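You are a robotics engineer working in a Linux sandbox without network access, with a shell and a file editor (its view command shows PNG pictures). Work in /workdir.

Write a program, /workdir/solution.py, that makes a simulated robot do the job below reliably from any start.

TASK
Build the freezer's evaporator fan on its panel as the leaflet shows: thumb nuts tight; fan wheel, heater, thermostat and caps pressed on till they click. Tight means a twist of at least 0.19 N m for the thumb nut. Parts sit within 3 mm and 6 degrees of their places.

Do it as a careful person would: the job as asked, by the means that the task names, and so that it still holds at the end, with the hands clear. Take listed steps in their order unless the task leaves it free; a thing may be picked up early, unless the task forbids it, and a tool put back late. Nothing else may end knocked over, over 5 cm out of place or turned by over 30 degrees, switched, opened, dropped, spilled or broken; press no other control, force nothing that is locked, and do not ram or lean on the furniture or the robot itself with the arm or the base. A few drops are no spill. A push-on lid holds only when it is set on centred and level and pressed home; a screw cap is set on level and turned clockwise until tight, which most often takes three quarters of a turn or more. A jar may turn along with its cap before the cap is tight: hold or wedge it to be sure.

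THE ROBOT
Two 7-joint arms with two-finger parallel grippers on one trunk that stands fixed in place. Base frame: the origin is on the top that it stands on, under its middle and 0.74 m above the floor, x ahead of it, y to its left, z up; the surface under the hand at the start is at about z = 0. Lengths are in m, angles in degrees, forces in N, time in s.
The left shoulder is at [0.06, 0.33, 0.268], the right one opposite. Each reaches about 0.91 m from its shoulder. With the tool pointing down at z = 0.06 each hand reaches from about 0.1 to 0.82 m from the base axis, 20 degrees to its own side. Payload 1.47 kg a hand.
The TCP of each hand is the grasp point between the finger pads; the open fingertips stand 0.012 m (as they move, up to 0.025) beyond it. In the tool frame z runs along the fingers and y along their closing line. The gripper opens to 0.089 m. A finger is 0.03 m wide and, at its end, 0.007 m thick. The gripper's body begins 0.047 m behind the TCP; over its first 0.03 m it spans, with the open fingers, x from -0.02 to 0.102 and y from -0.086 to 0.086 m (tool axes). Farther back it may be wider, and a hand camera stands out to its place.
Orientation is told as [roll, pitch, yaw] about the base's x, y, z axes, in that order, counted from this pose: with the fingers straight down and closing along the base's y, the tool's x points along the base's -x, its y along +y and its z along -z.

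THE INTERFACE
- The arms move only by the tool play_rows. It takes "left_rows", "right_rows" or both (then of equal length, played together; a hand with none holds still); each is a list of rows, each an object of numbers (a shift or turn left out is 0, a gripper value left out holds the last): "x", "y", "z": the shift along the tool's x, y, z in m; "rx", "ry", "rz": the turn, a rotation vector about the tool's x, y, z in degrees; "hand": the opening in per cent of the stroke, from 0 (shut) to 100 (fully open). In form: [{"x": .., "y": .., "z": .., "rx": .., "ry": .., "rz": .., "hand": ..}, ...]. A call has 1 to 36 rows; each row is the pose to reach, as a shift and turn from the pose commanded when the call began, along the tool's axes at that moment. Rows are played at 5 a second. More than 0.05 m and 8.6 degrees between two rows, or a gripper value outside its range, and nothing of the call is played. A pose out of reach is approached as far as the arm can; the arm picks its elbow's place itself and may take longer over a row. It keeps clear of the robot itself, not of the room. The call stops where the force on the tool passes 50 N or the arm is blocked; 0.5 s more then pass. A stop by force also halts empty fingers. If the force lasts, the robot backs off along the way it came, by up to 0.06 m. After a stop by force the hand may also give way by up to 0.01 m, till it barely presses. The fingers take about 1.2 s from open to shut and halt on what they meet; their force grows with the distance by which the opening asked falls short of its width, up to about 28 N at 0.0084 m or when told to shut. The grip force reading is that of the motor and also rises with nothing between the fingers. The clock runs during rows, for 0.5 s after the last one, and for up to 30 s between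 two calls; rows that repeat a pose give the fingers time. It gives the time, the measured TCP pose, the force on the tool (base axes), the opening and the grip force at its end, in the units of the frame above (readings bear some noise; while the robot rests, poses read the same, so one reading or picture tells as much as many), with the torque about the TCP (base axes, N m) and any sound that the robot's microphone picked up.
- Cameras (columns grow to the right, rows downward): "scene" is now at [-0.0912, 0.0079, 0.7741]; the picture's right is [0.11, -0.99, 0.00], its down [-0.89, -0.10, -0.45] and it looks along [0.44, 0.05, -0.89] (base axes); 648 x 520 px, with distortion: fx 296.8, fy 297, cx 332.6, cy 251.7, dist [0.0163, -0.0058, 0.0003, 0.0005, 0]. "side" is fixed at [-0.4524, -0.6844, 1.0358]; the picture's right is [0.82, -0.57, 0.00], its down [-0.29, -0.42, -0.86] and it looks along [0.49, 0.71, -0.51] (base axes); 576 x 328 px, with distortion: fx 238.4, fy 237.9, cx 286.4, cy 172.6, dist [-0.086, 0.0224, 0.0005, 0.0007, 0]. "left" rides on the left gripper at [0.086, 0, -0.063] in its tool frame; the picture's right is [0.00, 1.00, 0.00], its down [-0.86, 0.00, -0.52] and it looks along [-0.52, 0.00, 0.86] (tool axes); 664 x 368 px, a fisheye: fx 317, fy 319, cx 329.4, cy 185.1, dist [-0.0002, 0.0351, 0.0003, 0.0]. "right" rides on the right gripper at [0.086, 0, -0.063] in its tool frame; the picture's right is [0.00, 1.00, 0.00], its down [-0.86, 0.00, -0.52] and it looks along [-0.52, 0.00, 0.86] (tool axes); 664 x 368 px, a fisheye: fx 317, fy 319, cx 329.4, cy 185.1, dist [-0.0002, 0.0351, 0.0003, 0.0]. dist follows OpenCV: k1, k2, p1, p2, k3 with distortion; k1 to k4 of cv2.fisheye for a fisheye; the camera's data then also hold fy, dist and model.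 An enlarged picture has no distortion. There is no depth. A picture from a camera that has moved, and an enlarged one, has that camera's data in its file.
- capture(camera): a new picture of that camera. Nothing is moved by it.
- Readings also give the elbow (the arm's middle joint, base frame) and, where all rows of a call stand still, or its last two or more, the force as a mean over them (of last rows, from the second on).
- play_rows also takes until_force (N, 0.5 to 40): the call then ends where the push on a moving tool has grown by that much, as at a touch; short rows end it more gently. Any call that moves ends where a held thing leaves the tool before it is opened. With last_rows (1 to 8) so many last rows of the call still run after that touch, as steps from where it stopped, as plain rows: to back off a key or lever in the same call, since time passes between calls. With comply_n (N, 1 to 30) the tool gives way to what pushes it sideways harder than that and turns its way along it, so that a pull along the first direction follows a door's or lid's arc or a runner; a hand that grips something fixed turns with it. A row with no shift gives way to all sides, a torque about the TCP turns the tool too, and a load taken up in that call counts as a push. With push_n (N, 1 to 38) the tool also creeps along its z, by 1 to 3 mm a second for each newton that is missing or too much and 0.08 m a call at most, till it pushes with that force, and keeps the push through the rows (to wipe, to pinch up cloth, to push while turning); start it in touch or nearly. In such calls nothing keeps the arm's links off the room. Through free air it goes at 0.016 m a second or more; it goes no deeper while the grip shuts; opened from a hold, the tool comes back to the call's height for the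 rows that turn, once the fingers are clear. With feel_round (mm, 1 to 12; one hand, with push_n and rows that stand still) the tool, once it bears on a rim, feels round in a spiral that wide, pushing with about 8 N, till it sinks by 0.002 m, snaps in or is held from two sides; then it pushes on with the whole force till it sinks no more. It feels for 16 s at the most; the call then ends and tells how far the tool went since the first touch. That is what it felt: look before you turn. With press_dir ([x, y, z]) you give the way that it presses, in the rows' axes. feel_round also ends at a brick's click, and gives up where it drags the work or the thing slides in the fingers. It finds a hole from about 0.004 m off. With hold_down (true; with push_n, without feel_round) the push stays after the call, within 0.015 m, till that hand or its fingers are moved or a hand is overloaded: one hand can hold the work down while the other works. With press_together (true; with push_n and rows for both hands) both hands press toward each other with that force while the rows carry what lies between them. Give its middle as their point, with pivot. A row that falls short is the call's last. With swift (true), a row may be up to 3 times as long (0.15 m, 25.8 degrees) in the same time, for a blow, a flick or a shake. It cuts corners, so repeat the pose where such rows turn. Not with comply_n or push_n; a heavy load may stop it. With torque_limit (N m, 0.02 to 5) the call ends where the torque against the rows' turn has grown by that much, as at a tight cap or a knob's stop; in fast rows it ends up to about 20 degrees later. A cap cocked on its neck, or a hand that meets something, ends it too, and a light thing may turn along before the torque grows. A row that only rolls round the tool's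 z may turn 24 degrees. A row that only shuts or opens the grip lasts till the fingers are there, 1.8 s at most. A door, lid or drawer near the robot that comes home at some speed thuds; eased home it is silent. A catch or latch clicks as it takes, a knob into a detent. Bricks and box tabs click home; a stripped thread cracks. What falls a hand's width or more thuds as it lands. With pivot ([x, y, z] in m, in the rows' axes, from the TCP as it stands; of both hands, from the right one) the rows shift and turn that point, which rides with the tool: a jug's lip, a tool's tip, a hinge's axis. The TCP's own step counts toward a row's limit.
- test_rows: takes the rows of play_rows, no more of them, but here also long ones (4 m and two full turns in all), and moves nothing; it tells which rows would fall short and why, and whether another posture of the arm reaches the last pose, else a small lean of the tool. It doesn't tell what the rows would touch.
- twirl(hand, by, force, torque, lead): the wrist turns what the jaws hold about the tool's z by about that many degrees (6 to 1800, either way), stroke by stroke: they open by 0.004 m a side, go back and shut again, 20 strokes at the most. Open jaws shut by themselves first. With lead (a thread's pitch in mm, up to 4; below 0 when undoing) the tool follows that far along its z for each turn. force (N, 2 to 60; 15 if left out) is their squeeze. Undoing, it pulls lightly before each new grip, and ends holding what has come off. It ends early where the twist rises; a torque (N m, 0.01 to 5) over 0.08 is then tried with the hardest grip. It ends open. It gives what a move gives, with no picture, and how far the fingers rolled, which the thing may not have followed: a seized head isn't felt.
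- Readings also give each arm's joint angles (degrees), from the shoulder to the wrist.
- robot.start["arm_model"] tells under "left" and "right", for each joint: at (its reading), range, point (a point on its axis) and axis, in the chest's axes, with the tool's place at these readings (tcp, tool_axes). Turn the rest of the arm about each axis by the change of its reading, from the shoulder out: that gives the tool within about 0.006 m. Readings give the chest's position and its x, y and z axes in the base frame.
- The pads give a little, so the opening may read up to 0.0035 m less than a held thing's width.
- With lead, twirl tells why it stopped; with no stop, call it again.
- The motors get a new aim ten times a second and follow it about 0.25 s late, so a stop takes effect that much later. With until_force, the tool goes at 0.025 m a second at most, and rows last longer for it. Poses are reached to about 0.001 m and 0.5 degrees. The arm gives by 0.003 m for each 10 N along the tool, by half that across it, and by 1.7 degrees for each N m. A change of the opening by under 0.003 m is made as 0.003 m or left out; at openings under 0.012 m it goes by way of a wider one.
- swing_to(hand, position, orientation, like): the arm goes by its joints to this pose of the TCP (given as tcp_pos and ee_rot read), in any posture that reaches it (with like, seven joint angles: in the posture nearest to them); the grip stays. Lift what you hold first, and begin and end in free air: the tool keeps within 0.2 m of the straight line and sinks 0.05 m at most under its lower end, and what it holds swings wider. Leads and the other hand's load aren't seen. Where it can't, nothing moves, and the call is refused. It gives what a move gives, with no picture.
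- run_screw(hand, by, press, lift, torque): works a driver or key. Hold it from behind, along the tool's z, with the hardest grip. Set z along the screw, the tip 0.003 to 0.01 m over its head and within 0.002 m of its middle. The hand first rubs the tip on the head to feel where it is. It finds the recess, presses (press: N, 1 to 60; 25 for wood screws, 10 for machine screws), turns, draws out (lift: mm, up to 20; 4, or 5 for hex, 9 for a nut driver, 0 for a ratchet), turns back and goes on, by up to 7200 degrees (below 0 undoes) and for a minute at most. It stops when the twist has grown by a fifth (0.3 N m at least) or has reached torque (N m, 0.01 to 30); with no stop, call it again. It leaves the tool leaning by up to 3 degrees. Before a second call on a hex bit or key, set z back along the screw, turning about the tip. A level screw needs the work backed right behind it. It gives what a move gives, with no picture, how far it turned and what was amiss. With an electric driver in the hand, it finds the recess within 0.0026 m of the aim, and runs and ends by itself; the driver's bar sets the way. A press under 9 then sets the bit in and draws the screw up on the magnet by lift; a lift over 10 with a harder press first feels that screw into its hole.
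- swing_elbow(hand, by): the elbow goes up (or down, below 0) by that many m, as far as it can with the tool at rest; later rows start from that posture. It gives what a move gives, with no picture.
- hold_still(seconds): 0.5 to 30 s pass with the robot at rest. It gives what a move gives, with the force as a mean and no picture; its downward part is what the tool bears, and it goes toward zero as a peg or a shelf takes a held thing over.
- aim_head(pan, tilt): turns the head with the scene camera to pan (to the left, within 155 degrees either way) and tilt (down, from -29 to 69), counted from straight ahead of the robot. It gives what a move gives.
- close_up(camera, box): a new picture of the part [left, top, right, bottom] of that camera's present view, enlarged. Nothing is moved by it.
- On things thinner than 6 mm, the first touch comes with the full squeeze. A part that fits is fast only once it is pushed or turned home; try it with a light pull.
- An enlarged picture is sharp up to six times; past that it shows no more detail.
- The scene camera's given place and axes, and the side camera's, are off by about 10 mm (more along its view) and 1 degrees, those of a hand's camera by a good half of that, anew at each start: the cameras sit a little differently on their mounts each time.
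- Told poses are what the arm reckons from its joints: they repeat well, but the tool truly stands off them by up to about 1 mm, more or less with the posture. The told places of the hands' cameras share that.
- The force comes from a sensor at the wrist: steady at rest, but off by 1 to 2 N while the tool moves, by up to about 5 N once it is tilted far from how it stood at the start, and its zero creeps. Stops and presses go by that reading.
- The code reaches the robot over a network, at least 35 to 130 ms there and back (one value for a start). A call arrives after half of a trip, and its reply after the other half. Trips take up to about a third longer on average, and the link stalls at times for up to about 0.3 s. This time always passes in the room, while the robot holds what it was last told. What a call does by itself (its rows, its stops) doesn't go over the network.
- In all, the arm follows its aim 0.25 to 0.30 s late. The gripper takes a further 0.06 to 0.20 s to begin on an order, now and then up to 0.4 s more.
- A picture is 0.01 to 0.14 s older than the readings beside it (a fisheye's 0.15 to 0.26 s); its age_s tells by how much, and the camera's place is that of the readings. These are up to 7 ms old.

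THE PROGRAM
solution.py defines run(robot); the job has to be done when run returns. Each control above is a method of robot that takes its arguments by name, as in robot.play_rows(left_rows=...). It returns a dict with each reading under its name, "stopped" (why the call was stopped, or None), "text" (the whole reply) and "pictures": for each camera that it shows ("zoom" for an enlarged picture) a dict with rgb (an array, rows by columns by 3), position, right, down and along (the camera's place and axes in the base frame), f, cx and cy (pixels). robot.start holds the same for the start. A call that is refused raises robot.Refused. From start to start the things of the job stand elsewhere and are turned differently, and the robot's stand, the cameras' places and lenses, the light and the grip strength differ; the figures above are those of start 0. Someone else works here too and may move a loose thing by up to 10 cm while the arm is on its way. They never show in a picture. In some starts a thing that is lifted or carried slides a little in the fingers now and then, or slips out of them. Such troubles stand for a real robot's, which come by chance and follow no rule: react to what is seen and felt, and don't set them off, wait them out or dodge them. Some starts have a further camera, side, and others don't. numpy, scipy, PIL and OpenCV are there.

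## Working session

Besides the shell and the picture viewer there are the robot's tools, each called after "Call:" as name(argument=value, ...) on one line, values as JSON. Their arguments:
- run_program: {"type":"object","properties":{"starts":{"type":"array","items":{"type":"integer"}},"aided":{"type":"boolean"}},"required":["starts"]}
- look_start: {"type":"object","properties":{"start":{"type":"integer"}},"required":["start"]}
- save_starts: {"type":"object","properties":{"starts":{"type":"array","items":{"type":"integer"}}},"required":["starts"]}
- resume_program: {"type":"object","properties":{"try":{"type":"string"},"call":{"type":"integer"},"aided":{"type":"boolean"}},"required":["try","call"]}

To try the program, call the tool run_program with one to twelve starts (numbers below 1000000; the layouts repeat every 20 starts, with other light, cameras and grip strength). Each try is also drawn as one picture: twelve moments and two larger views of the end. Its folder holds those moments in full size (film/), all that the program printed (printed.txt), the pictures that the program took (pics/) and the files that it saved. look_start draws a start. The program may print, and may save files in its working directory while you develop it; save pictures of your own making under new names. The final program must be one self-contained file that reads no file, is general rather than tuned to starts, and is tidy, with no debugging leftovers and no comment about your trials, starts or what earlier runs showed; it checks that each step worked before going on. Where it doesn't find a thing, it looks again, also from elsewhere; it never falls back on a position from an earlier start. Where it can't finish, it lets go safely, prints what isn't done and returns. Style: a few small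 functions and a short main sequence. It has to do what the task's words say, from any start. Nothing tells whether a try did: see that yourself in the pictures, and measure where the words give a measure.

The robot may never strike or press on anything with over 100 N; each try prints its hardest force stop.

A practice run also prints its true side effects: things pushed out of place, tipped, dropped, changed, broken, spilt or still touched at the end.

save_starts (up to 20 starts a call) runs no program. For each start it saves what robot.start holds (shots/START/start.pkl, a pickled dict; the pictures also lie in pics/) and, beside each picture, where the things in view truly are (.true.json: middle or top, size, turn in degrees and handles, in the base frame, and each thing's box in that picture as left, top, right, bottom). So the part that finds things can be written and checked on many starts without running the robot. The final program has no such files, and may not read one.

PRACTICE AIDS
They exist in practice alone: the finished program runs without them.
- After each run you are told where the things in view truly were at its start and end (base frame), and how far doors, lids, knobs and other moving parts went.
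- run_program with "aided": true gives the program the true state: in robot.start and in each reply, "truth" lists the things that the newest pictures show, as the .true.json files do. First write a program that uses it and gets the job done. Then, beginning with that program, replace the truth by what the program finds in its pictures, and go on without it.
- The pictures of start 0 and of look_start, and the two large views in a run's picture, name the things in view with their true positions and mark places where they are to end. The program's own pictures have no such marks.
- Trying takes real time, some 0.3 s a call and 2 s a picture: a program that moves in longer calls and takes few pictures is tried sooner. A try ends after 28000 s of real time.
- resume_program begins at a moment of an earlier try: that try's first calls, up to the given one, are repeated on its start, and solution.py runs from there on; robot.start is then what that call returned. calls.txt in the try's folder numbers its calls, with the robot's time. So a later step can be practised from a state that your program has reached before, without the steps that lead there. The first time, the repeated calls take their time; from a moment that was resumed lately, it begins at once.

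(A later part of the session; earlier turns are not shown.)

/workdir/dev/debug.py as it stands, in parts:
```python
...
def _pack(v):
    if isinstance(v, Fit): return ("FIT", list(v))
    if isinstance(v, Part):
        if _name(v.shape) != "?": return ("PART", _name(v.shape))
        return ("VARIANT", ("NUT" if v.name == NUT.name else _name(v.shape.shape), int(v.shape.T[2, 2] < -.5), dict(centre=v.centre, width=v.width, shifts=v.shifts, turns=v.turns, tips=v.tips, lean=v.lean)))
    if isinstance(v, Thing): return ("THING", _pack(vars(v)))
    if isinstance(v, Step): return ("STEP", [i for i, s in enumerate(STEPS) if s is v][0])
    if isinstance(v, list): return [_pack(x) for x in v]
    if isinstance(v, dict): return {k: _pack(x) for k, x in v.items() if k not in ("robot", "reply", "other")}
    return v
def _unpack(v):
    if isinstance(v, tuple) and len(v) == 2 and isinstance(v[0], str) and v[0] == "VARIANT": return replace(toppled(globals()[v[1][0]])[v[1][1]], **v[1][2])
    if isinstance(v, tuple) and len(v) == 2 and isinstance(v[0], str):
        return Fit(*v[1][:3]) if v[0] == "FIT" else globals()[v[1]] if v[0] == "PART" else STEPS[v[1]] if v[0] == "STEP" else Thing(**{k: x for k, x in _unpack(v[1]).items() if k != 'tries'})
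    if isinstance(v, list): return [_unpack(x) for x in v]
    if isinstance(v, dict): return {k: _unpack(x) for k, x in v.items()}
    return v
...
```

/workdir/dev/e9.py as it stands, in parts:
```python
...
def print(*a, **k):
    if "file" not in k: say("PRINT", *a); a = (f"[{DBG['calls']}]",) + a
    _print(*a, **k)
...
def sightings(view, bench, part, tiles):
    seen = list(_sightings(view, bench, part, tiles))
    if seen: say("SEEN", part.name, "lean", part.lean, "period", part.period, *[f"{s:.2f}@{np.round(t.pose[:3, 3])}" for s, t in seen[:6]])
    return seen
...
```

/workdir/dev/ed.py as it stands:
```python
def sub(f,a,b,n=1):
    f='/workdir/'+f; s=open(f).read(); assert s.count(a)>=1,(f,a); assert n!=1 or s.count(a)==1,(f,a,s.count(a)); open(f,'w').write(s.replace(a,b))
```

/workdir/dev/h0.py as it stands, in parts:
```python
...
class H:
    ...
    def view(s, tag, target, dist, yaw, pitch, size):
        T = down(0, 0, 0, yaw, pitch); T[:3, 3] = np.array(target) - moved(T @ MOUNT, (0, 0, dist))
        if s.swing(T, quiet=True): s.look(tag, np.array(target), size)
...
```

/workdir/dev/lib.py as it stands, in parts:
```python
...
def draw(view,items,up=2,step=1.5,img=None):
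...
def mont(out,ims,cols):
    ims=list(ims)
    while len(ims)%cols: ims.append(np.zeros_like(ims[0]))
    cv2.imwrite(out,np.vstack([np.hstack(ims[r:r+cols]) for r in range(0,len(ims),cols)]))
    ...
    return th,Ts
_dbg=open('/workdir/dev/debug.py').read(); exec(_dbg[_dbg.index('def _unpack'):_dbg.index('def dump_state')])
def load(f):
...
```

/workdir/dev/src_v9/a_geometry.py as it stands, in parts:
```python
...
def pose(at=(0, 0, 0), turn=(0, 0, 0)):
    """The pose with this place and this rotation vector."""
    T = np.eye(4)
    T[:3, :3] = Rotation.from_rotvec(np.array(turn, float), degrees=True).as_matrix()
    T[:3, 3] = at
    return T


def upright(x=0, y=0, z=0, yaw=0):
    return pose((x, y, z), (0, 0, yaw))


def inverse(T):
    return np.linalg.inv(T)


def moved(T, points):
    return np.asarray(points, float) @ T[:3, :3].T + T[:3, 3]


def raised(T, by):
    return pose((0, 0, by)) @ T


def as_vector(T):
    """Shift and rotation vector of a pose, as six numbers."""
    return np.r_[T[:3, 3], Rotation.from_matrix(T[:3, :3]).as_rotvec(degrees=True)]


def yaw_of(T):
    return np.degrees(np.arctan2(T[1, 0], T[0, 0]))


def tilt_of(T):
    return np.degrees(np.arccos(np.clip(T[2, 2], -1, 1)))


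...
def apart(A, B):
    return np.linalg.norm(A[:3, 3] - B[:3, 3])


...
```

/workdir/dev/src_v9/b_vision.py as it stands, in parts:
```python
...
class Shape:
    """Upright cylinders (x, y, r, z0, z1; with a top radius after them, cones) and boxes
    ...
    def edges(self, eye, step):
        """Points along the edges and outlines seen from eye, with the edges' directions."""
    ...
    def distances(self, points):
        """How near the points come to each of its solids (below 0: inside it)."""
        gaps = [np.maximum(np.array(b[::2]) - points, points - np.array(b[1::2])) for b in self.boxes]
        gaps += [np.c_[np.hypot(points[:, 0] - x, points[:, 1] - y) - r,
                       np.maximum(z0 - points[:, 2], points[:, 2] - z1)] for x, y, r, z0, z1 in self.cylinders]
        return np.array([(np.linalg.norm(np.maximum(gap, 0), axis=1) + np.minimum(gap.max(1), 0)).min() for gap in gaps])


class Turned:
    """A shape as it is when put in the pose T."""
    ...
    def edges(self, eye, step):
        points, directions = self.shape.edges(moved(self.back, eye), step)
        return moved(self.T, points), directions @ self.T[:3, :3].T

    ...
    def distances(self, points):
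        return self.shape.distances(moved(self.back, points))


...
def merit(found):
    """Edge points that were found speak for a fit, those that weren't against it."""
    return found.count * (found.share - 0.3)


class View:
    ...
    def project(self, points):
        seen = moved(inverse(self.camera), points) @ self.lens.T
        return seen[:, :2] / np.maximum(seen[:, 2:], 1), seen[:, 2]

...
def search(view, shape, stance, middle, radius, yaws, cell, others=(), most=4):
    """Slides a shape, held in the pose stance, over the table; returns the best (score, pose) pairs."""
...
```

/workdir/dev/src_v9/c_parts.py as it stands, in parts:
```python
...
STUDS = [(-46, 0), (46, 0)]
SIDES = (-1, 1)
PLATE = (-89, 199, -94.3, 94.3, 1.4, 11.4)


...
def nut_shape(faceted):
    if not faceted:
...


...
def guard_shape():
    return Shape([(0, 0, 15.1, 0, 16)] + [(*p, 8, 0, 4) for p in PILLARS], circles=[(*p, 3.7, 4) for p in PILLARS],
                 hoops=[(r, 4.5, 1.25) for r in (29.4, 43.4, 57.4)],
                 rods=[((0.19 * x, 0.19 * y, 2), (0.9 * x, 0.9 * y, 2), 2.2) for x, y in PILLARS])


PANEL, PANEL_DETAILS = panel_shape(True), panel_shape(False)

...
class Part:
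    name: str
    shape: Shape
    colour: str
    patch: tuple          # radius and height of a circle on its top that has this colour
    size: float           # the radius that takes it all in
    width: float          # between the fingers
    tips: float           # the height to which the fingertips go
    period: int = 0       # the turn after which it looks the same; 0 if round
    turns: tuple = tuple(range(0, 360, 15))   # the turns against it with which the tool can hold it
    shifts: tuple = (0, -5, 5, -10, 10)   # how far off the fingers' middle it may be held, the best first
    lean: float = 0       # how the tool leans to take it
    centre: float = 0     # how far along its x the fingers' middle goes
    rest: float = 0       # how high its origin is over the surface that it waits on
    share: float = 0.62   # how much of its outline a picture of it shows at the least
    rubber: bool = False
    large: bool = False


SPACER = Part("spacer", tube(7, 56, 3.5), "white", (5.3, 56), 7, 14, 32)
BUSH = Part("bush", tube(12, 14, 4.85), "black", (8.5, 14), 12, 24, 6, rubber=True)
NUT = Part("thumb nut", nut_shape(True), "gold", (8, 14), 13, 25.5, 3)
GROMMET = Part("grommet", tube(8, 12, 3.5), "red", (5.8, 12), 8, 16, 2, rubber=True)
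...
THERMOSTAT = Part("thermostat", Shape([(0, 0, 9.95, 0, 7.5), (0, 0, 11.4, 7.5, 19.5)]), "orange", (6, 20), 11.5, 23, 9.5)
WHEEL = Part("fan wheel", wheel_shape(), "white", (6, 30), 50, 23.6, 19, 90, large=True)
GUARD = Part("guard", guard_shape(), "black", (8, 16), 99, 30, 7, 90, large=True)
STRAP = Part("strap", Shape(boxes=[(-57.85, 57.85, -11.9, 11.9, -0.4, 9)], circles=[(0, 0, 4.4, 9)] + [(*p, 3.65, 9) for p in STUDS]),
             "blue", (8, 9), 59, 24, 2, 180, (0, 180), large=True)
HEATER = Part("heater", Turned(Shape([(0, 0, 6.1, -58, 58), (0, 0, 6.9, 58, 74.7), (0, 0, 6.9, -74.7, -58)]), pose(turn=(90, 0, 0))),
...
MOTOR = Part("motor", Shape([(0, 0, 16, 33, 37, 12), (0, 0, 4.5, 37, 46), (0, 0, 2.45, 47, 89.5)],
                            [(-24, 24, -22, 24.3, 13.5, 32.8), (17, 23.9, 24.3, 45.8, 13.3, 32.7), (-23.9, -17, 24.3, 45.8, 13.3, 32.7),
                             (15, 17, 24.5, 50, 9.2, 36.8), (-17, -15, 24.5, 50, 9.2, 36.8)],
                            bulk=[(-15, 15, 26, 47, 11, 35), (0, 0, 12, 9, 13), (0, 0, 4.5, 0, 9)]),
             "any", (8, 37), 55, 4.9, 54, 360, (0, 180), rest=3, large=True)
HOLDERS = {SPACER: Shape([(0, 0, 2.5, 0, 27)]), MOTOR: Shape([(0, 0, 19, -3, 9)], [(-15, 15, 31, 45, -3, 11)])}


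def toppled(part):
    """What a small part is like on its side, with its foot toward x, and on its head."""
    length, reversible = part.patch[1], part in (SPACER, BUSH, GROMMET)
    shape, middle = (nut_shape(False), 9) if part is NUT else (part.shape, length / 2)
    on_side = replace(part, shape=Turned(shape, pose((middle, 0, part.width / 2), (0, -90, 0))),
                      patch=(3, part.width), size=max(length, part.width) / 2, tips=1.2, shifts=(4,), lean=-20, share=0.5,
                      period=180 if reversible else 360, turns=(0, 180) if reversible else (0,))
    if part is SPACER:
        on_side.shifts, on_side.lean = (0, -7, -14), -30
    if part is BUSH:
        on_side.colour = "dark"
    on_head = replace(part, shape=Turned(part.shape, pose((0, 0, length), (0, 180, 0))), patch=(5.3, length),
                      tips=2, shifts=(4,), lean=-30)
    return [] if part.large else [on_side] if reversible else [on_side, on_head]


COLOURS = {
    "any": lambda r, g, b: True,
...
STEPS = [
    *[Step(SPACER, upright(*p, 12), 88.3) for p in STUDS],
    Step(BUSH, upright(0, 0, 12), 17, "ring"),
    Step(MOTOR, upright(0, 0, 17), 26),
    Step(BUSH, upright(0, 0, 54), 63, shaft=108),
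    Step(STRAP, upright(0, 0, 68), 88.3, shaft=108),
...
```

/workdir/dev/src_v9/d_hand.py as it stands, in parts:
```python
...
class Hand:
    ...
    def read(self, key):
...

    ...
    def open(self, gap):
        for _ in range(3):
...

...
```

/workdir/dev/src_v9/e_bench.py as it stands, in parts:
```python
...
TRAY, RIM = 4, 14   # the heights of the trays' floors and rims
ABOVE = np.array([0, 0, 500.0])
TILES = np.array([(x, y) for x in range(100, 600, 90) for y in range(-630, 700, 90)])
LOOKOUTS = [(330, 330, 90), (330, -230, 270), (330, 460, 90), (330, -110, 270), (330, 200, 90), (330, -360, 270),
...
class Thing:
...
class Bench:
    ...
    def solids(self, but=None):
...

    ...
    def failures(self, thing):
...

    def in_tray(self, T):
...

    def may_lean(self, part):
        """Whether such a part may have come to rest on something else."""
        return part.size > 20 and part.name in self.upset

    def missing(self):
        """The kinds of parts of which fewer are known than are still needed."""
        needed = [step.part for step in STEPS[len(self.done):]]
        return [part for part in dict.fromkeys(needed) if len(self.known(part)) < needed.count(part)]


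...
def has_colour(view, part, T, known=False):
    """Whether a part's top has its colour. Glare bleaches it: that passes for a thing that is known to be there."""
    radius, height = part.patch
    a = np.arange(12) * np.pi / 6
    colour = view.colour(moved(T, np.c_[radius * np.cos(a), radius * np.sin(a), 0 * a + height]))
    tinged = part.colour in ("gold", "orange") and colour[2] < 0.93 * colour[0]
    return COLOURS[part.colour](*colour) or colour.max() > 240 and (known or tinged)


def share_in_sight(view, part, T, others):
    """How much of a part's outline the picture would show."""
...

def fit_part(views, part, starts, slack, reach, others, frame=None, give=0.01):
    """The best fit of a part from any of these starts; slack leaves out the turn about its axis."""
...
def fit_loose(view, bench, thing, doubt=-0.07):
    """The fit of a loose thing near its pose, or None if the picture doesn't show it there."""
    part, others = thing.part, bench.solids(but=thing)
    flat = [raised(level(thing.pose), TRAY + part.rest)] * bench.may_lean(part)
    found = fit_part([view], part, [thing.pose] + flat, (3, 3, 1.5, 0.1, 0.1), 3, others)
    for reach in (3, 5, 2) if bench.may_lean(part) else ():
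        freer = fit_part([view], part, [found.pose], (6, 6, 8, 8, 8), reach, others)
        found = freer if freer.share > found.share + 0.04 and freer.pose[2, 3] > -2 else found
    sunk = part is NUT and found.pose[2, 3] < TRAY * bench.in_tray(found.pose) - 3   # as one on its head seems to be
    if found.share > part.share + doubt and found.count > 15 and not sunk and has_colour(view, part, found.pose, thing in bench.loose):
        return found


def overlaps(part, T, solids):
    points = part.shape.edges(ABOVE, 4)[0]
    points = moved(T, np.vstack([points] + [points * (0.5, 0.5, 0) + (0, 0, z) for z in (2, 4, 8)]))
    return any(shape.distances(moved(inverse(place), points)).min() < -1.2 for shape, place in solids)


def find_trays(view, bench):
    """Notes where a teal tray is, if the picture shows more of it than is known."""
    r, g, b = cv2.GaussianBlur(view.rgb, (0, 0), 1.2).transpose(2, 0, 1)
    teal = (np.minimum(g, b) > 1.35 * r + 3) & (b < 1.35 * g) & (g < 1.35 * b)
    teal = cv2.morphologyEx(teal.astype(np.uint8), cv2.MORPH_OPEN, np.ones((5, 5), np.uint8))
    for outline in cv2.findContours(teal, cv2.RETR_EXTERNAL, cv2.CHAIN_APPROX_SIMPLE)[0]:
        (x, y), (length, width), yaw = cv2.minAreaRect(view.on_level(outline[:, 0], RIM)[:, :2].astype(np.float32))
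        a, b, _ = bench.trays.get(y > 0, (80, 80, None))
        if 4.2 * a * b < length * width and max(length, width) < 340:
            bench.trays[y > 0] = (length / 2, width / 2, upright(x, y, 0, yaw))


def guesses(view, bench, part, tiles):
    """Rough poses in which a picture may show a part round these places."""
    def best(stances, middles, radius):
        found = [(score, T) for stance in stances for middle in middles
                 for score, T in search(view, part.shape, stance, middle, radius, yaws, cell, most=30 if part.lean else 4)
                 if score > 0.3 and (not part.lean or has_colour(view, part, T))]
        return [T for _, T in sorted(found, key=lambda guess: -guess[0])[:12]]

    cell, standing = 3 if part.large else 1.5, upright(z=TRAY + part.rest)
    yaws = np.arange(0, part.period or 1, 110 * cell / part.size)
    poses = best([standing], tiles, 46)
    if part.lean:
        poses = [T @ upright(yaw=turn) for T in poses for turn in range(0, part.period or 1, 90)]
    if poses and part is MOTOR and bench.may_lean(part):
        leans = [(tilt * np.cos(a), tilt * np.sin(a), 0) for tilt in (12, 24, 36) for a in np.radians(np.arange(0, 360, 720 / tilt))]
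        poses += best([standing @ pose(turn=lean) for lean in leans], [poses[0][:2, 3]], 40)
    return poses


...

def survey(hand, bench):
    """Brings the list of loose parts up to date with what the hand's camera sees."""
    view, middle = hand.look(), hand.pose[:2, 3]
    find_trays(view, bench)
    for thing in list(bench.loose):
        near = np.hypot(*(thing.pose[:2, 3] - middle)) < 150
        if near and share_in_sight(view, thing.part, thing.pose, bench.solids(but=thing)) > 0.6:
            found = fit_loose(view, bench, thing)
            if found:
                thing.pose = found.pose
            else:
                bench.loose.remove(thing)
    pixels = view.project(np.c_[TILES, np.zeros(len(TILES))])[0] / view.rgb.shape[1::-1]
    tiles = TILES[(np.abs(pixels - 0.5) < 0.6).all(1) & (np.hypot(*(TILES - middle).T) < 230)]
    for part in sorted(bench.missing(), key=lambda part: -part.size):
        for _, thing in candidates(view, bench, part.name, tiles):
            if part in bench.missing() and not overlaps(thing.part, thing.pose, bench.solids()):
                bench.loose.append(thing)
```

View /workdir/viz/a.png

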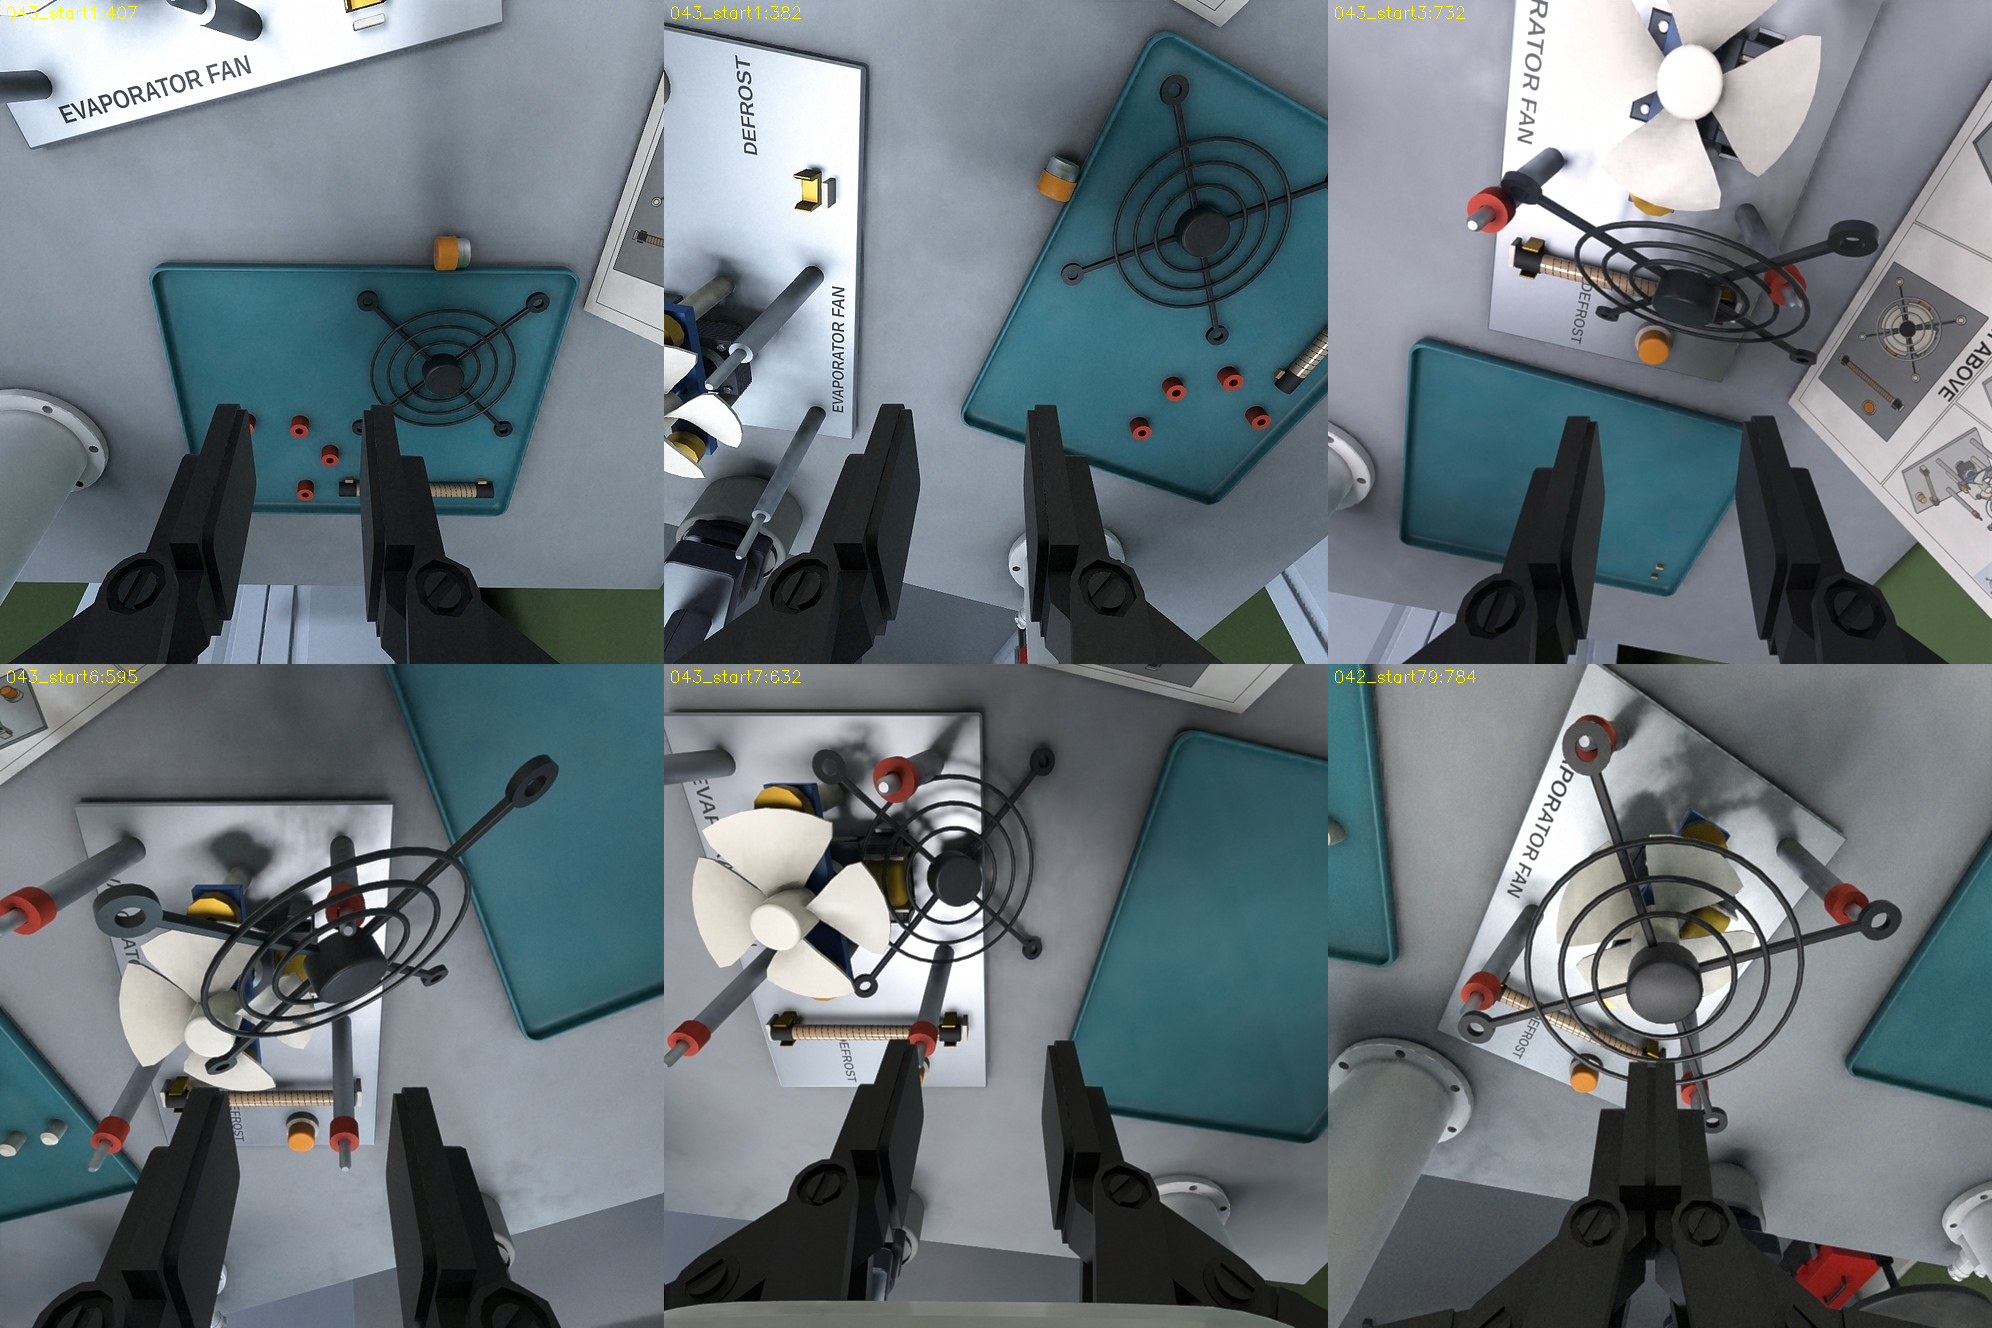

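```bash
cd /workdir && cat > /tmp/t1.py <<'E'
exec(open('/workdir/dev/lib.py').read())
for f in ('043_start1/v0407','043_start1/v0382'):
    v=load(f'/workdir/runs/{f}.pkl'); b=v.bench; b.upset.add('thermostat')
    print(f, v.tool[:3,3], b.trays.keys())
    for st in [THERMOSTAT]+toppled(THERMOSTAT):
        t0=time.time()
        gs=guesses(v,b,st,[(370,-130),(460,-130)])
        for g in gs[:3]:
            fd=fit_part([v],st,[g],(3,3,1.5,.1,.1),3,b.solids())
            print(st.lean,as_vector(g),overlaps(st,g,b.solids()),round(fd.share,2),fd.count,as_vector(fd.pose),has_colour(v,st,fd.pose),b.in_tray(fd.pose))
E
python3 /tmp/t1.py; cat runs/043_start1/pics/*.true.json 2>/dev/null | head -5; ls runs/043_start1/pics | head -5; python3 - <<'E'
import json,glob
f=sorted(glob.glob('/workdir/shots/0/pics/*.true.json'))
print(f)
d=json.load(open(f[0])); print(str(d)[:1500])
E
```

```text
043_start1/v0407 [ 330.4 -110.1  245.4] dict_keys([False, True])
0 [ 416.5 -133.     4.     0.     0.     0. ] False 0.51 51 [ 417.06 -133.24    4.24   -0.      0.      0.  ] True False
0 [ 416.5 -131.5    4.     0.     0.     0. ] False 0.45 51 [ 416.89 -132.4     4.1    -0.      0.      0.  ] True False
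0 [ 362.5 -175.     4.     0.     0.     0. ] True 0.32 44 [ 364.81 -175.55    4.05   -0.      0.      0.  ] False True
-20 [ 416.5 -134.5    4.     0.     0.     0. ] False 0.49 59 [ 416.53 -135.15    3.83    0.     -0.      4.05] True False
-20 [ 416.5 -134.5    4.     0.     0.    90. ] False 0.32 72 [ 417.85 -133.87    4.37    0.     -0.     89.07] True False
-20 [ 416.5 -134.5    4.     0.     0.   180. ] False 0.35 72 [ 417.16 -135.26    4.02   -0.     -0.    177.19] True False
-30 [ 412. -133.    4.    0.    0.    0.] False 0.29 72 [ 411.38 -133.94    3.98    0.     -0.      0.  ] True False
-30 [ 413.5 -134.5    4.     0.     0.     0. ] False 0.29 72 [ 412.72 -134.04    3.85   -0.     -0.     -0.  ] True False
043_start1/v0382 [ 372.5 -105.2  245.6] dict_keys([False, True])
0 [ 418. -133.    4.    0.    0.    0.] False 0.39 46 [ 418.15 -133.25    4.09   -0.      0.      0.  ] True False
0 [ 416.5 -134.5    4.     0.     0.     0. ] False 0.43 46 [ 417.54 -133.55    4.02   -0.      0.      0.  ] True False
0 [ 430. -136.    4.    0.    0.    0.] False 0.29 45 [ 429.79 -134.81    3.9    -0.      0.      0.  ] False False
-20 [ 419.5  -134.5     4.      0.      0.    -87.39] False 0.41 61 [ 418.82 -134.12    4.08   -0.     -0.    -80.55] True False
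-20 [ 419.5  -134.5     4.      0.      0.      2.61] False 0.57 72 [ 418.22 -135.36    3.92    0.     -0.      0.29] True False
-20 [ 419.5  -134.5     4.      0.      0.     92.61] False 0.37 73 [ 418.46 -134.45    4.05   -0.      0.     95.37] True False
-30 [ 418. -133.    4.    0.    0.    0.] False 0.35 75 [ 417.59 -134.28    4.47   -0.      0.      0.  ] True False
-30 [ 416.5 -134.5    4.     0.     0.     0. ] False 0.39 75 [ 417.54 -134.5     4.34   -0.      0.      0.  ] True False
000_left.json
000_left.png
000_right.json
000_right.png
000_scene.json
['/workdir/shots/0/pics/000_left.true.json', '/workdir/shots/0/pics/000_right.true.json', '/workdir/shots/0/pics/000_scene.true.json', '/workdir/shots/0/pics/000_side.true.json']
{'time_s': 0.0, 'things': [{'name': 'fan panel', 'centre': [0.262, 0.03, 0.073], 'size': [0.29, 0.19, 0.145], 'yaw': 167.0, 'tilt': 0, 'foot_top_z': [0.0, 0.145], 'box': [-20, 78, 84, 286]}, {'name': 'motor bush', 'centre': [0.341, 0.46, 0.011], 'size': [0.024, 0.024, 0.014], 'yaw': -89.0, 'tilt': 0, 'foot_top_z': [0.004, 0.018], 'box': [222, 204, 239, 222]}, {'name': 'motor bush', 'centre': [0.343, 0.402, 0.011], 'size': [0.024, 0.024, 0.014], 'yaw': -89.0, 'tilt': 0, 'foot_top_z': [0.004, 0.018], 'box': [188, 204, 206, 221]}, {'name': 'fan motor', 'centre': [0.379, 0.318, 0.053], 'size': [0.048, 0.072, 0.091], 'yaw': -89.0, 'tilt': 0, 'foot_top_z': [0.007, 0.098], 'box': [130, 214, 172, 261]}, {'name': 'long spacer', 'centre': [0.401, 0.463, 0.032], 'size': [0.014, 0.014, 0.056], 'yaw': -89.0, 'tilt': 0, 'foot_top_z': [0.004, 0.06], 'box': [226, 236, 246, 267]}, {'name': 'long spacer', 'centre': [0.403, 0.408, 0.032], 'size': [0.014, 0.014, 0.056], 'yaw': -89.0, 'tilt': 0, 'foot_top_z': [0.004, 0.06], 'box': [195, 236, 215, 266]}, {'name':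 'motor strap', 'centre': [0.234, 0.339, 0.009], 'size': [0.116, 0.024, 0.009], 'yaw': -89.0, 'tilt': 0, 'foot_top_z': [0.004, 0.013], 'box': [113, 139, 183, 161]}, {'name': 'fan guard', 'centre': [0.426, -0.24, 0.012], 'size': [0.144, 0.144, 0.016], 'yaw': -90.0, 'tilt': 0, 'foot_top_z': [0.004, 0.02], 'box': [-15, 221, 24, 255]}, {'name': 'red grommet', 'centre': [0.41, -0.338, 0.01], 'size': [0.016, 0.016, 0.012], 'yaw': 13.0, 'tilt': 0
```

```bash
cd /workdir && cat > /tmp/t1.py <<'E'
exec(open('/workdir/dev/lib.py').read())
ims=[]
for f in ('043_start1/v0407','043_start1/v0382'):
    v=load(f'/workdir/runs/{f}.pkl'); b=v.bench
    st=toppled(THERMOSTAT)[0]
    for sl in ((3,3,1.5,.1,.1),(3,3,6,8,8)):
        fd=fit_part([v],st,[upright(417,-135,z,y) for z in (0,4) for y in (-10,0,10)],sl,3,b.solids())
        print(fd.share,as_vector(fd.pose))
        c=v.project(moved(fd.pose,[(0,0,11)]))[0][0].astype(int)
        im=draw(v,[(st.shape,fd.pose)],up=6,step=1)
        ims.append(im[(c[1]-35)*6:(c[1]+35)*6,(c[0]-35)*6:(c[0]+35)*6])
mont('viz/a.png',ims,4)
E
python3 /tmp/t1.py
```

```text
0.6379310344827587 [ 417.84 -136.61   -0.01    0.     -0.      0.95]
0.576271186440678 [ 417.32 -135.31    3.24    0.56   -2.17    1.83]
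0.6338028169014085 [ 417.72 -135.85    0.01    0.     -0.     -0.24]
0.6338028169014085 [ 418.06 -135.44    1.71    0.55   -0.42    0.09]
```

View /workdir/viz/a.png

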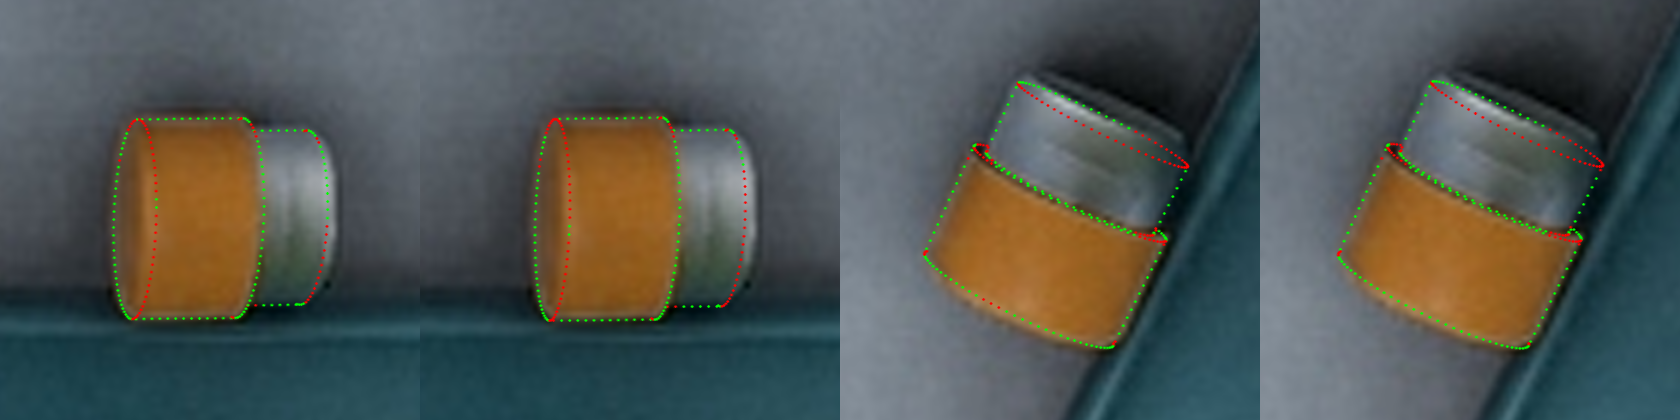

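```bash
cd /workdir && cat dev/ed.py && cat > /tmp/p1.py <<'E'
exec(open('/workdir/dev/ed.py').read())
C,E_,F,G='src/c_parts.py','src/e_bench.py','src/f_work.py','src/g_main.py'
s=open(C).read()
a,b=s.index('def toppled(part):'),s.index('COLOURS = {')
s=s[:a]+'''def tipped(part, tilt):
    """What a small part is like when it is tipped by so much, with its foot toward x."""
    length, reversible = part.patch[1], part in REVERSIBLE
    shape, middle = (nut_shape(tilt == 180), 9) if part is NUT else (part.shape, length / 2)
    T = pose(turn=(0, -tilt, 0)) @ upright(z=-middle)
    z = -moved(T, shape.edges(ABOVE, 1)[0])[:, 2].min()
    leaning = replace(part, shape=Turned(shape, raised(T, z)), tilt=tilt, patch=(0.3 * part.width, z), tips=max(z - 7, 2),
                      size=max(length, part.width) / 2, period=360, turns=(0, 180), colour="dark" if part is BUSH else part.colour)
    if tilt == 90:
        shifts, lean = ((0, -7, -14), -30) if part is SPACER else ((4,), -20)
        return replace(leaning, patch=(3, part.width), tips=1.2, shifts=shifts, lean=lean, share=0.5,
                       period=180 if reversible else 360, turns=(0, 180) if reversible else (0,))
    if tilt == 180:
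        return replace(leaning, patch=(0.45 * part.width, z), tips=2, shifts=(4,), lean=-30, period=0, turns=part.turns)
    return leaning


def toppled(part):
    """The ways in which a part may lie after a fall, other than on its foot."""
    return [] if part.large else [tipped(part, tilt) for tilt in range(30, 91 if part in REVERSIBLE else 181, 30)]


'''+s[b:]
open(C,'w').write(s)
sub(C,'HOLDERS = {','REVERSIBLE = (SPACER, BUSH, GROMMET)\nHOLDERS = {')
sub(C,'SIDES = (-1, 1)\n','SIDES = (-1, 1)\nABOVE = np.array([0, 0, 500.0])\n')
sub(E_,'ABOVE = np.array([0, 0, 500.0])\n','')
sub(C,'    rubber: bool = False\n','    deck: float = 0       # how high over its origin a small part may come to rest on it\n    tilt: float = 0       # by how much it is tipped over\n    rubber: bool = False\n')
sub(C,'23.6, 19, 90, large=True','23.6, 19, 90, deck=10, large=True')
sub(C,'99, 30, 7, 90, large=True','99, 30, 7, 90, deck=5.5, large=True')
sub(C,'180, (0, 180), large=True','180, (0, 180), deck=9, large=True')
sub(C,'rest=3, large=True','rest=3, deck=33, large=True')
sub(C,'''                 hoops=[(r, 4.5, 1.25) for r in (29.4, 43.4, 57.4)],
                 rods=''','''                 hoops=HOOPS.hoops, rods=''')
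sub(C,'PANEL, PANEL_DETAILS =','HOOPS = Shape([(0, 0, 15.1, 0, 16)], hoops=[(r, 4.5, 1.25) for r in (29.4, 43.4, 57.4)])\nPANEL, PANEL_DETAILS =')

sub(E_,'''    def may_lean(self, part):''','''    def floor(self, T):
        """The height of the table, the tray or the plate under a pose."""
        x, y = (inverse(self.panel) @ T)[:2, 3]
        return PLATE[5] if PLATE[0] < x < PLATE[1] and PLATE[2] < y < PLATE[3] else TRAY * self.in_tray(T)

    def may_lean(self, part):''')
sub(E_,'''    a = np.arange(12) * np.pi / 6
''','''    a = np.arctan2(*(inverse(T) @ view.camera)[1::-1, 3]) + np.linspace(-1, 1, 12) * (1.5 if part.tilt else 2.9)
''')
sub(E_,'''    sunk = part is NUT and found.pose[2, 3] < TRAY * bench.in_tray(found.pose) - 3 ''','''    sunk = part is NUT and found.pose[2, 3] < bench.floor(found.pose) - 3 ''')
s=open(E_).read()
a,b=s.index('def guesses('),s.index('def survey(')
s=s[:a]+'''def leaning_by(tilts):
    """Poses that lean by these angles, to all sides."""
    return [pose(turn=(tilt * np.cos(a), tilt * np.sin(a), 0))
            for tilt in tilts for a in np.radians(np.arange(0, 360, 720 / max(tilt, 2)))]


def guesses(view, bench, part, tiles):
    """Rough poses in which a picture may show a part round these places or, after a fall, on the panel."""
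    def best(stances, middles, radius, shape=part.shape):
        yaws = np.arange(0, shape is part.shape and part.period or 1, 110 * cell / part.size)
        found = [(score, T) for stance in stances for middle in middles
                 for score, T in search(view, shape, stance, middle, radius, yaws, cell, most=30 if part.tilt else 4)
                 if score > 0.3 and (not part.tilt or has_colour(view, part, T))]
        return [T for _, T in sorted(found, key=lambda guess: -guess[0])[:12]]

    def grounded(T):
        sight = T[:3, 3] - view.camera[:3, 3]
        return pose(sight * (bench.floor(T) - TRAY) / sight[2]) @ T

    cell, standing, axis = 3 if part.large else 1.5, upright(z=TRAY + part.rest), bench.panel[:2, 3]
    poses = best([standing], tiles, 46)
    if part.name not in bench.upset:
        return poses
    decks = [upright(z=step.seat[2, 3] + step.part.deck) for step in bench.done if step.part.deck]
    poses = [grounded(T) for T in poses] + best(decks[-2:], [axis], 65)[:4]
    if part.tilt:
        poses = [T @ upright(yaw=turn) for T in poses for turn in range(0, part.period or 1, 90)]
    if part is MOTOR and poses:
        poses += best([standing @ lean for lean in leaning_by((12, 24, 36))], [poses[0][:2, 3]], 40)
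    if part is GUARD:
        hanging = [raised(lean, z) for z in range(20, 165, 12) for lean in leaning_by((0, 14, 26, 36, 45, 54))]
        poses += [T @ upright(yaw=turn) for T in best(hanging, [axis], 160, HOOPS)[:3] for turn in range(0, 90, 10)]
    return poses


def sightings(view, bench, part, tiles):
    """Where a picture shows a part round these places: pairs of a score and a thing."""
    for start in guesses(view, bench, part, tiles):
        thing = Thing(part, start)
        doubt = 0.04 * sum(other.phantom for other in bench.failures(thing))
        if part.tilt and part.colour in ("white", "dark") and not bench.in_tray(start):   # much else looks like it
            doubt += 0.8 - part.share
        found = bench.has_room(thing) and fit_loose(view, bench, thing, doubt)
        if found and share_in_sight(view, part, found.pose, bench.solids()) > 0.6:
            yield merit(found) - doubt * found.count, Thing(part, found.pose)


def candidates(view, bench, name, tiles):
    """The sightings of a kind of part, in any way that it may lie, the best first."""
    part = next(step.part for step in STEPS if step.part.name == name)
    stances = [part] + toppled(part) * (name in bench.upset)
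    return sorted((pair for stance in stances for pair in sightings(view, bench, stance, tiles)), key=lambda pair: -pair[0])


'''+s[b:]
a,b=s.index('def overlaps('),s.index('def find_trays(')
s=s[:a]+s[b:]
open(E_,'w').write(s)
sub(E_,'not overlaps(thing.part, thing.pose, bench.solids())','bench.has_room(thing)')
sub(E_,'''    def missing(self):''','''    def has_room(self, thing):
        """Whether a thing can be where it seems to be. A large part that fell may lie in among the others."""
        points = thing.part.shape.edges(ABOVE, 4)[0]
        points = moved(thing.pose, np.vstack([points] + [points * (0.5, 0.5, 0) + (0, 0, z) for z in (2, 4, 8)]))
        return thing.part.large and thing.part.name in self.upset or all(
            shape.distances(moved(inverse(place), points)).min() > -1.2 for shape, place in self.solids())

    def missing(self):''')
E
python3 /tmp/p1.py
python3 - <<'E'
exec(open('/workdir/dev/ed.py').read())
sub('/workdir/dev/debug.py','int(v.shape.T[2, 2] < -.5), dict(','v.tilt, dict(')
sub('/workdir/dev/debug.py','replace(toppled(globals()[v[1][0]])[v[1][1]], **v[1][2])','replace(tipped(globals()[v[1][0]], {0: 90, 1: 180}.get(v[1][1], v[1][1])), **v[1][2])')
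sub('/workdir/dev/e9.py','"lean", part.lean, "period", part.period,','"tilt", part.tilt,')
sub('/workdir/dev/e9.py','{s:.2f}@','{s:.0f}@')
E
cat > /tmp/t2.py <<'E'
exec(open('/workdir/dev/lib.py').read())
import sys
def tiles_of(view):
    middle=view.tool[:2,3]
    pixels = view.project(np.c_[TILES, np.zeros(len(TILES))])[0] / view.rgb.shape[1::-1]
    return TILES[(np.abs(pixels - 0.5) < 0.6).all(1) & (np.hypot(*(TILES - middle).T) < 230)]
name=sys.argv[1]; ims=[]
for f in sys.argv[2:]:
    r,c=f.split(':'); v=load(f'/workdir/runs/{r}/v{int(c):04d}.pkl'); b=v.bench; b.upset.add(name); b.failed=[]
    b.loose=[t for t in b.loose if t.part.name!=name]
    t0=time.time(); cs=candidates(v,b,name,tiles_of(v)); print(f,f'{time.time()-t0:.0f}s',len(cs))
    seen=[]
    for s,t in cs:
        if any(o.part.tilt==t.part.tilt and apart(o.pose,t.pose)<8 for o in seen): continue
        seen.append(t); fd=fit_loose(v,b,t)
        print('   ',round(s),'tilt',t.part.tilt,np.round(t.pose[:3,3]),round(yaw_of(t.pose)),round(tilt_of(t.pose)),fd and (round(fd.share,2),fd.count),b.has_room(t))
        if len(seen)>4: break
    ims.append(draw(v,[(t.part.shape,t.pose) for t in seen[:1]],up=1))
mont('viz/a.png',ims,3)
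E
python3 /tmp/t2.py guard 043_start3:732 043_start6:595 043_start7:632 042_start79:784
```

```text
def sub(f,a,b,n=1):
    f='/workdir/'+f; s=open(f).read(); assert s.count(a)>=1,(f,a); assert n!=1 or s.count(a)==1,(f,a,s.count(a)); open(f,'w').write(s.replace(a,b))
043_start3:732 48s 3
    457 tilt 0 [324.   4. 100.] 16 43 (0.78, 961) True
043_start6:595 51s 1
    539 tilt 0 [388. -59. 125.] 75 42 (0.78, 1136) True
043_start7:632 47s 1
    342 tilt 0 [408. -28.  35.] 10 28 (0.79, 726) True
042_start79:784 51s 2
    498 tilt 0 [321. 156. 146.] 78 1 (0.77, 1045) TrueTraceback (most recent call last):
  File "<stdin>", line 2, in <module>
  File "<string>", line 2, in sub
FileNotFoundError: [Errno 2] No such file or directory: '/workdir//workdir/dev/debug.py'
```

```bash
cd /workdir && python3 - <<'E'
exec(open('/workdir/dev/ed.py').read())
sub('dev/debug.py','int(v.shape.T[2, 2] < -.5), dict(','v.tilt, dict(')
sub('dev/debug.py','replace(toppled(globals()[v[1][0]])[v[1][1]], **v[1][2])','replace(tipped(globals()[v[1][0]], {0: 90, 1: 180}.get(v[1][1], v[1][1])), **v[1][2])')
sub('dev/e9.py','"lean", part.lean, "period", part.period,','"tilt", part.tilt,')
sub('dev/e9.py','{s:.2f}@','{s:.0f}@')
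sub('src/e_bench.py','    if part is GUARD:\n','    if part is GUARD and not any(fit_loose(view, bench, Thing(part, T)) for T in poses[:2]):\n')
E
cp /tmp/t2.py dev/cand.py
(python3 dev/cand.py thermostat 043_start1:407 043_start1:382 043_start1:415 ; grep -n "TRUTH" runs/043_start8/log.txt | head -8 | cut -c1-200 ) & python3 dev/cand.py "thumb nut" 043_start9:252 043_start9:255 043_start2:297 043_start2:306 043_start2:308 > /tmp/o2; wait; cat /tmp/o2
```

```text
043_start1:407 17s 7
    22 tilt 60 [ 420. -137.    0.] -18 0 (0.72, 53) True
    14 tilt 30 [ 420. -137.   -0.] -52 0 (0.58, 38) True
    14 tilt 90 [ 418. -137.   -0.] 2 0 (0.53, 58) True
043_start1:382 15s 5
    23 tilt 90 [ 418. -136.   -0.] 0 0 (0.63, 71) True
043_start1:415 13s 2
    11 tilt 60 [389. 302.   4.] 89 0 (0.79, 19) True
    6 tilt 90 [388. 299.   4.] 84 0 (0.54, 24) True
255:[236 394s] TRUTH [{'centre': [0.353, 0.292, 0.011], 'yaw': -124.0, 'tilt': 0}, {'centre': [0.274, 0.467, 0.011], 'yaw': -99.0, 'tilt': 0}]
258:[239 404s] TRUTH [{'centre': [0.353, 0.292, 0.011], 'yaw': -124.0, 'tilt': 0}, {'centre': [0.274, 0.467, 0.011], 'yaw': -99.0, 'tilt': 0}]
327:[288 637s] TRUTH [{'centre': [0.353, 0.292, 0.011], 'yaw': -124.0, 'tilt': 0}, {'centre': [0.377, 0.127, 0.084], 'yaw': -67.0, 'tilt': 0}]
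331:[291 646s] TRUTH [{'centre': [0.353, 0.292, 0.011], 'yaw': -124.0, 'tilt': 0}, {'centre': [0.377, 0.127, 0.084], 'yaw': -67.0, 'tilt': 0}]
374:[314 689s] TRUTH [{'centre': [0.385, -0.017, 0.019], 'yaw': 6.0, 'tilt': 180}, {'centre': [0.377, 0.127, 0.084], 'yaw': -67.0, 'tilt': 0}]
377:[317 699s] TRUTH [{'centre': [0.385, -0.017, 0.019], 'yaw': 6.0, 'tilt': 180}, {'centre': [0.377, 0.127, 0.084], 'yaw': -67.0, 'tilt': 0}]
043_start9:252 20s 3
    49 tilt 150 [347. 271.   3.] -77 0 (0.89, 81) True
    25 tilt 30 [347. 271.   3.] 110 0 (0.8, 51) True
    19 tilt 0 [348. 269.   4.] 0 0 (0.67, 46) True
043_start9:255 22s 10
    30 tilt 150 [347. 272.   3.] -72 0 (0.69, 84) True
    29 tilt 90 [512. 227.  -1.] -84 0 (0.62, 76) True
    23 tilt 90 [521. 239.   0.] 99 0 (0.66, 64) True
    22 tilt 90 [512. 237.   0.] 99 0 (0.61, 64) True
    22 tilt 90 [503. 236.   0.] 99 0 (0.62, 65) True
043_start2:297 19s 0
043_start2:306 15s 2
    17 tilt 90 [257. 106.  11.] -44 0 (0.51, 76) True
043_start2:308 16s 0
```

```bash
cd /workdir && cat > /tmp/t1.py <<'E'
exec(open('/workdir/dev/lib.py').read())
v=load('/workdir/runs/043_start9/v0255.pkl'); st=tipped(NUT,90)
a=draw(v,[(st.shape,upright(512,227,-1,-84)),(st.shape,upright(521,239,0,99))],up=1)
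ims=[a]
for c in (297,306,308):
    v=load(f'/workdir/runs/043_start2/v0{c}.pkl'); ims.append(draw(v,[(st.shape,upright(257,106,11,-44))],up=1,step=3))
mont('viz/a.png',ims,2)
E
python3 /tmp/t1.py
```

```text
(no output)
```

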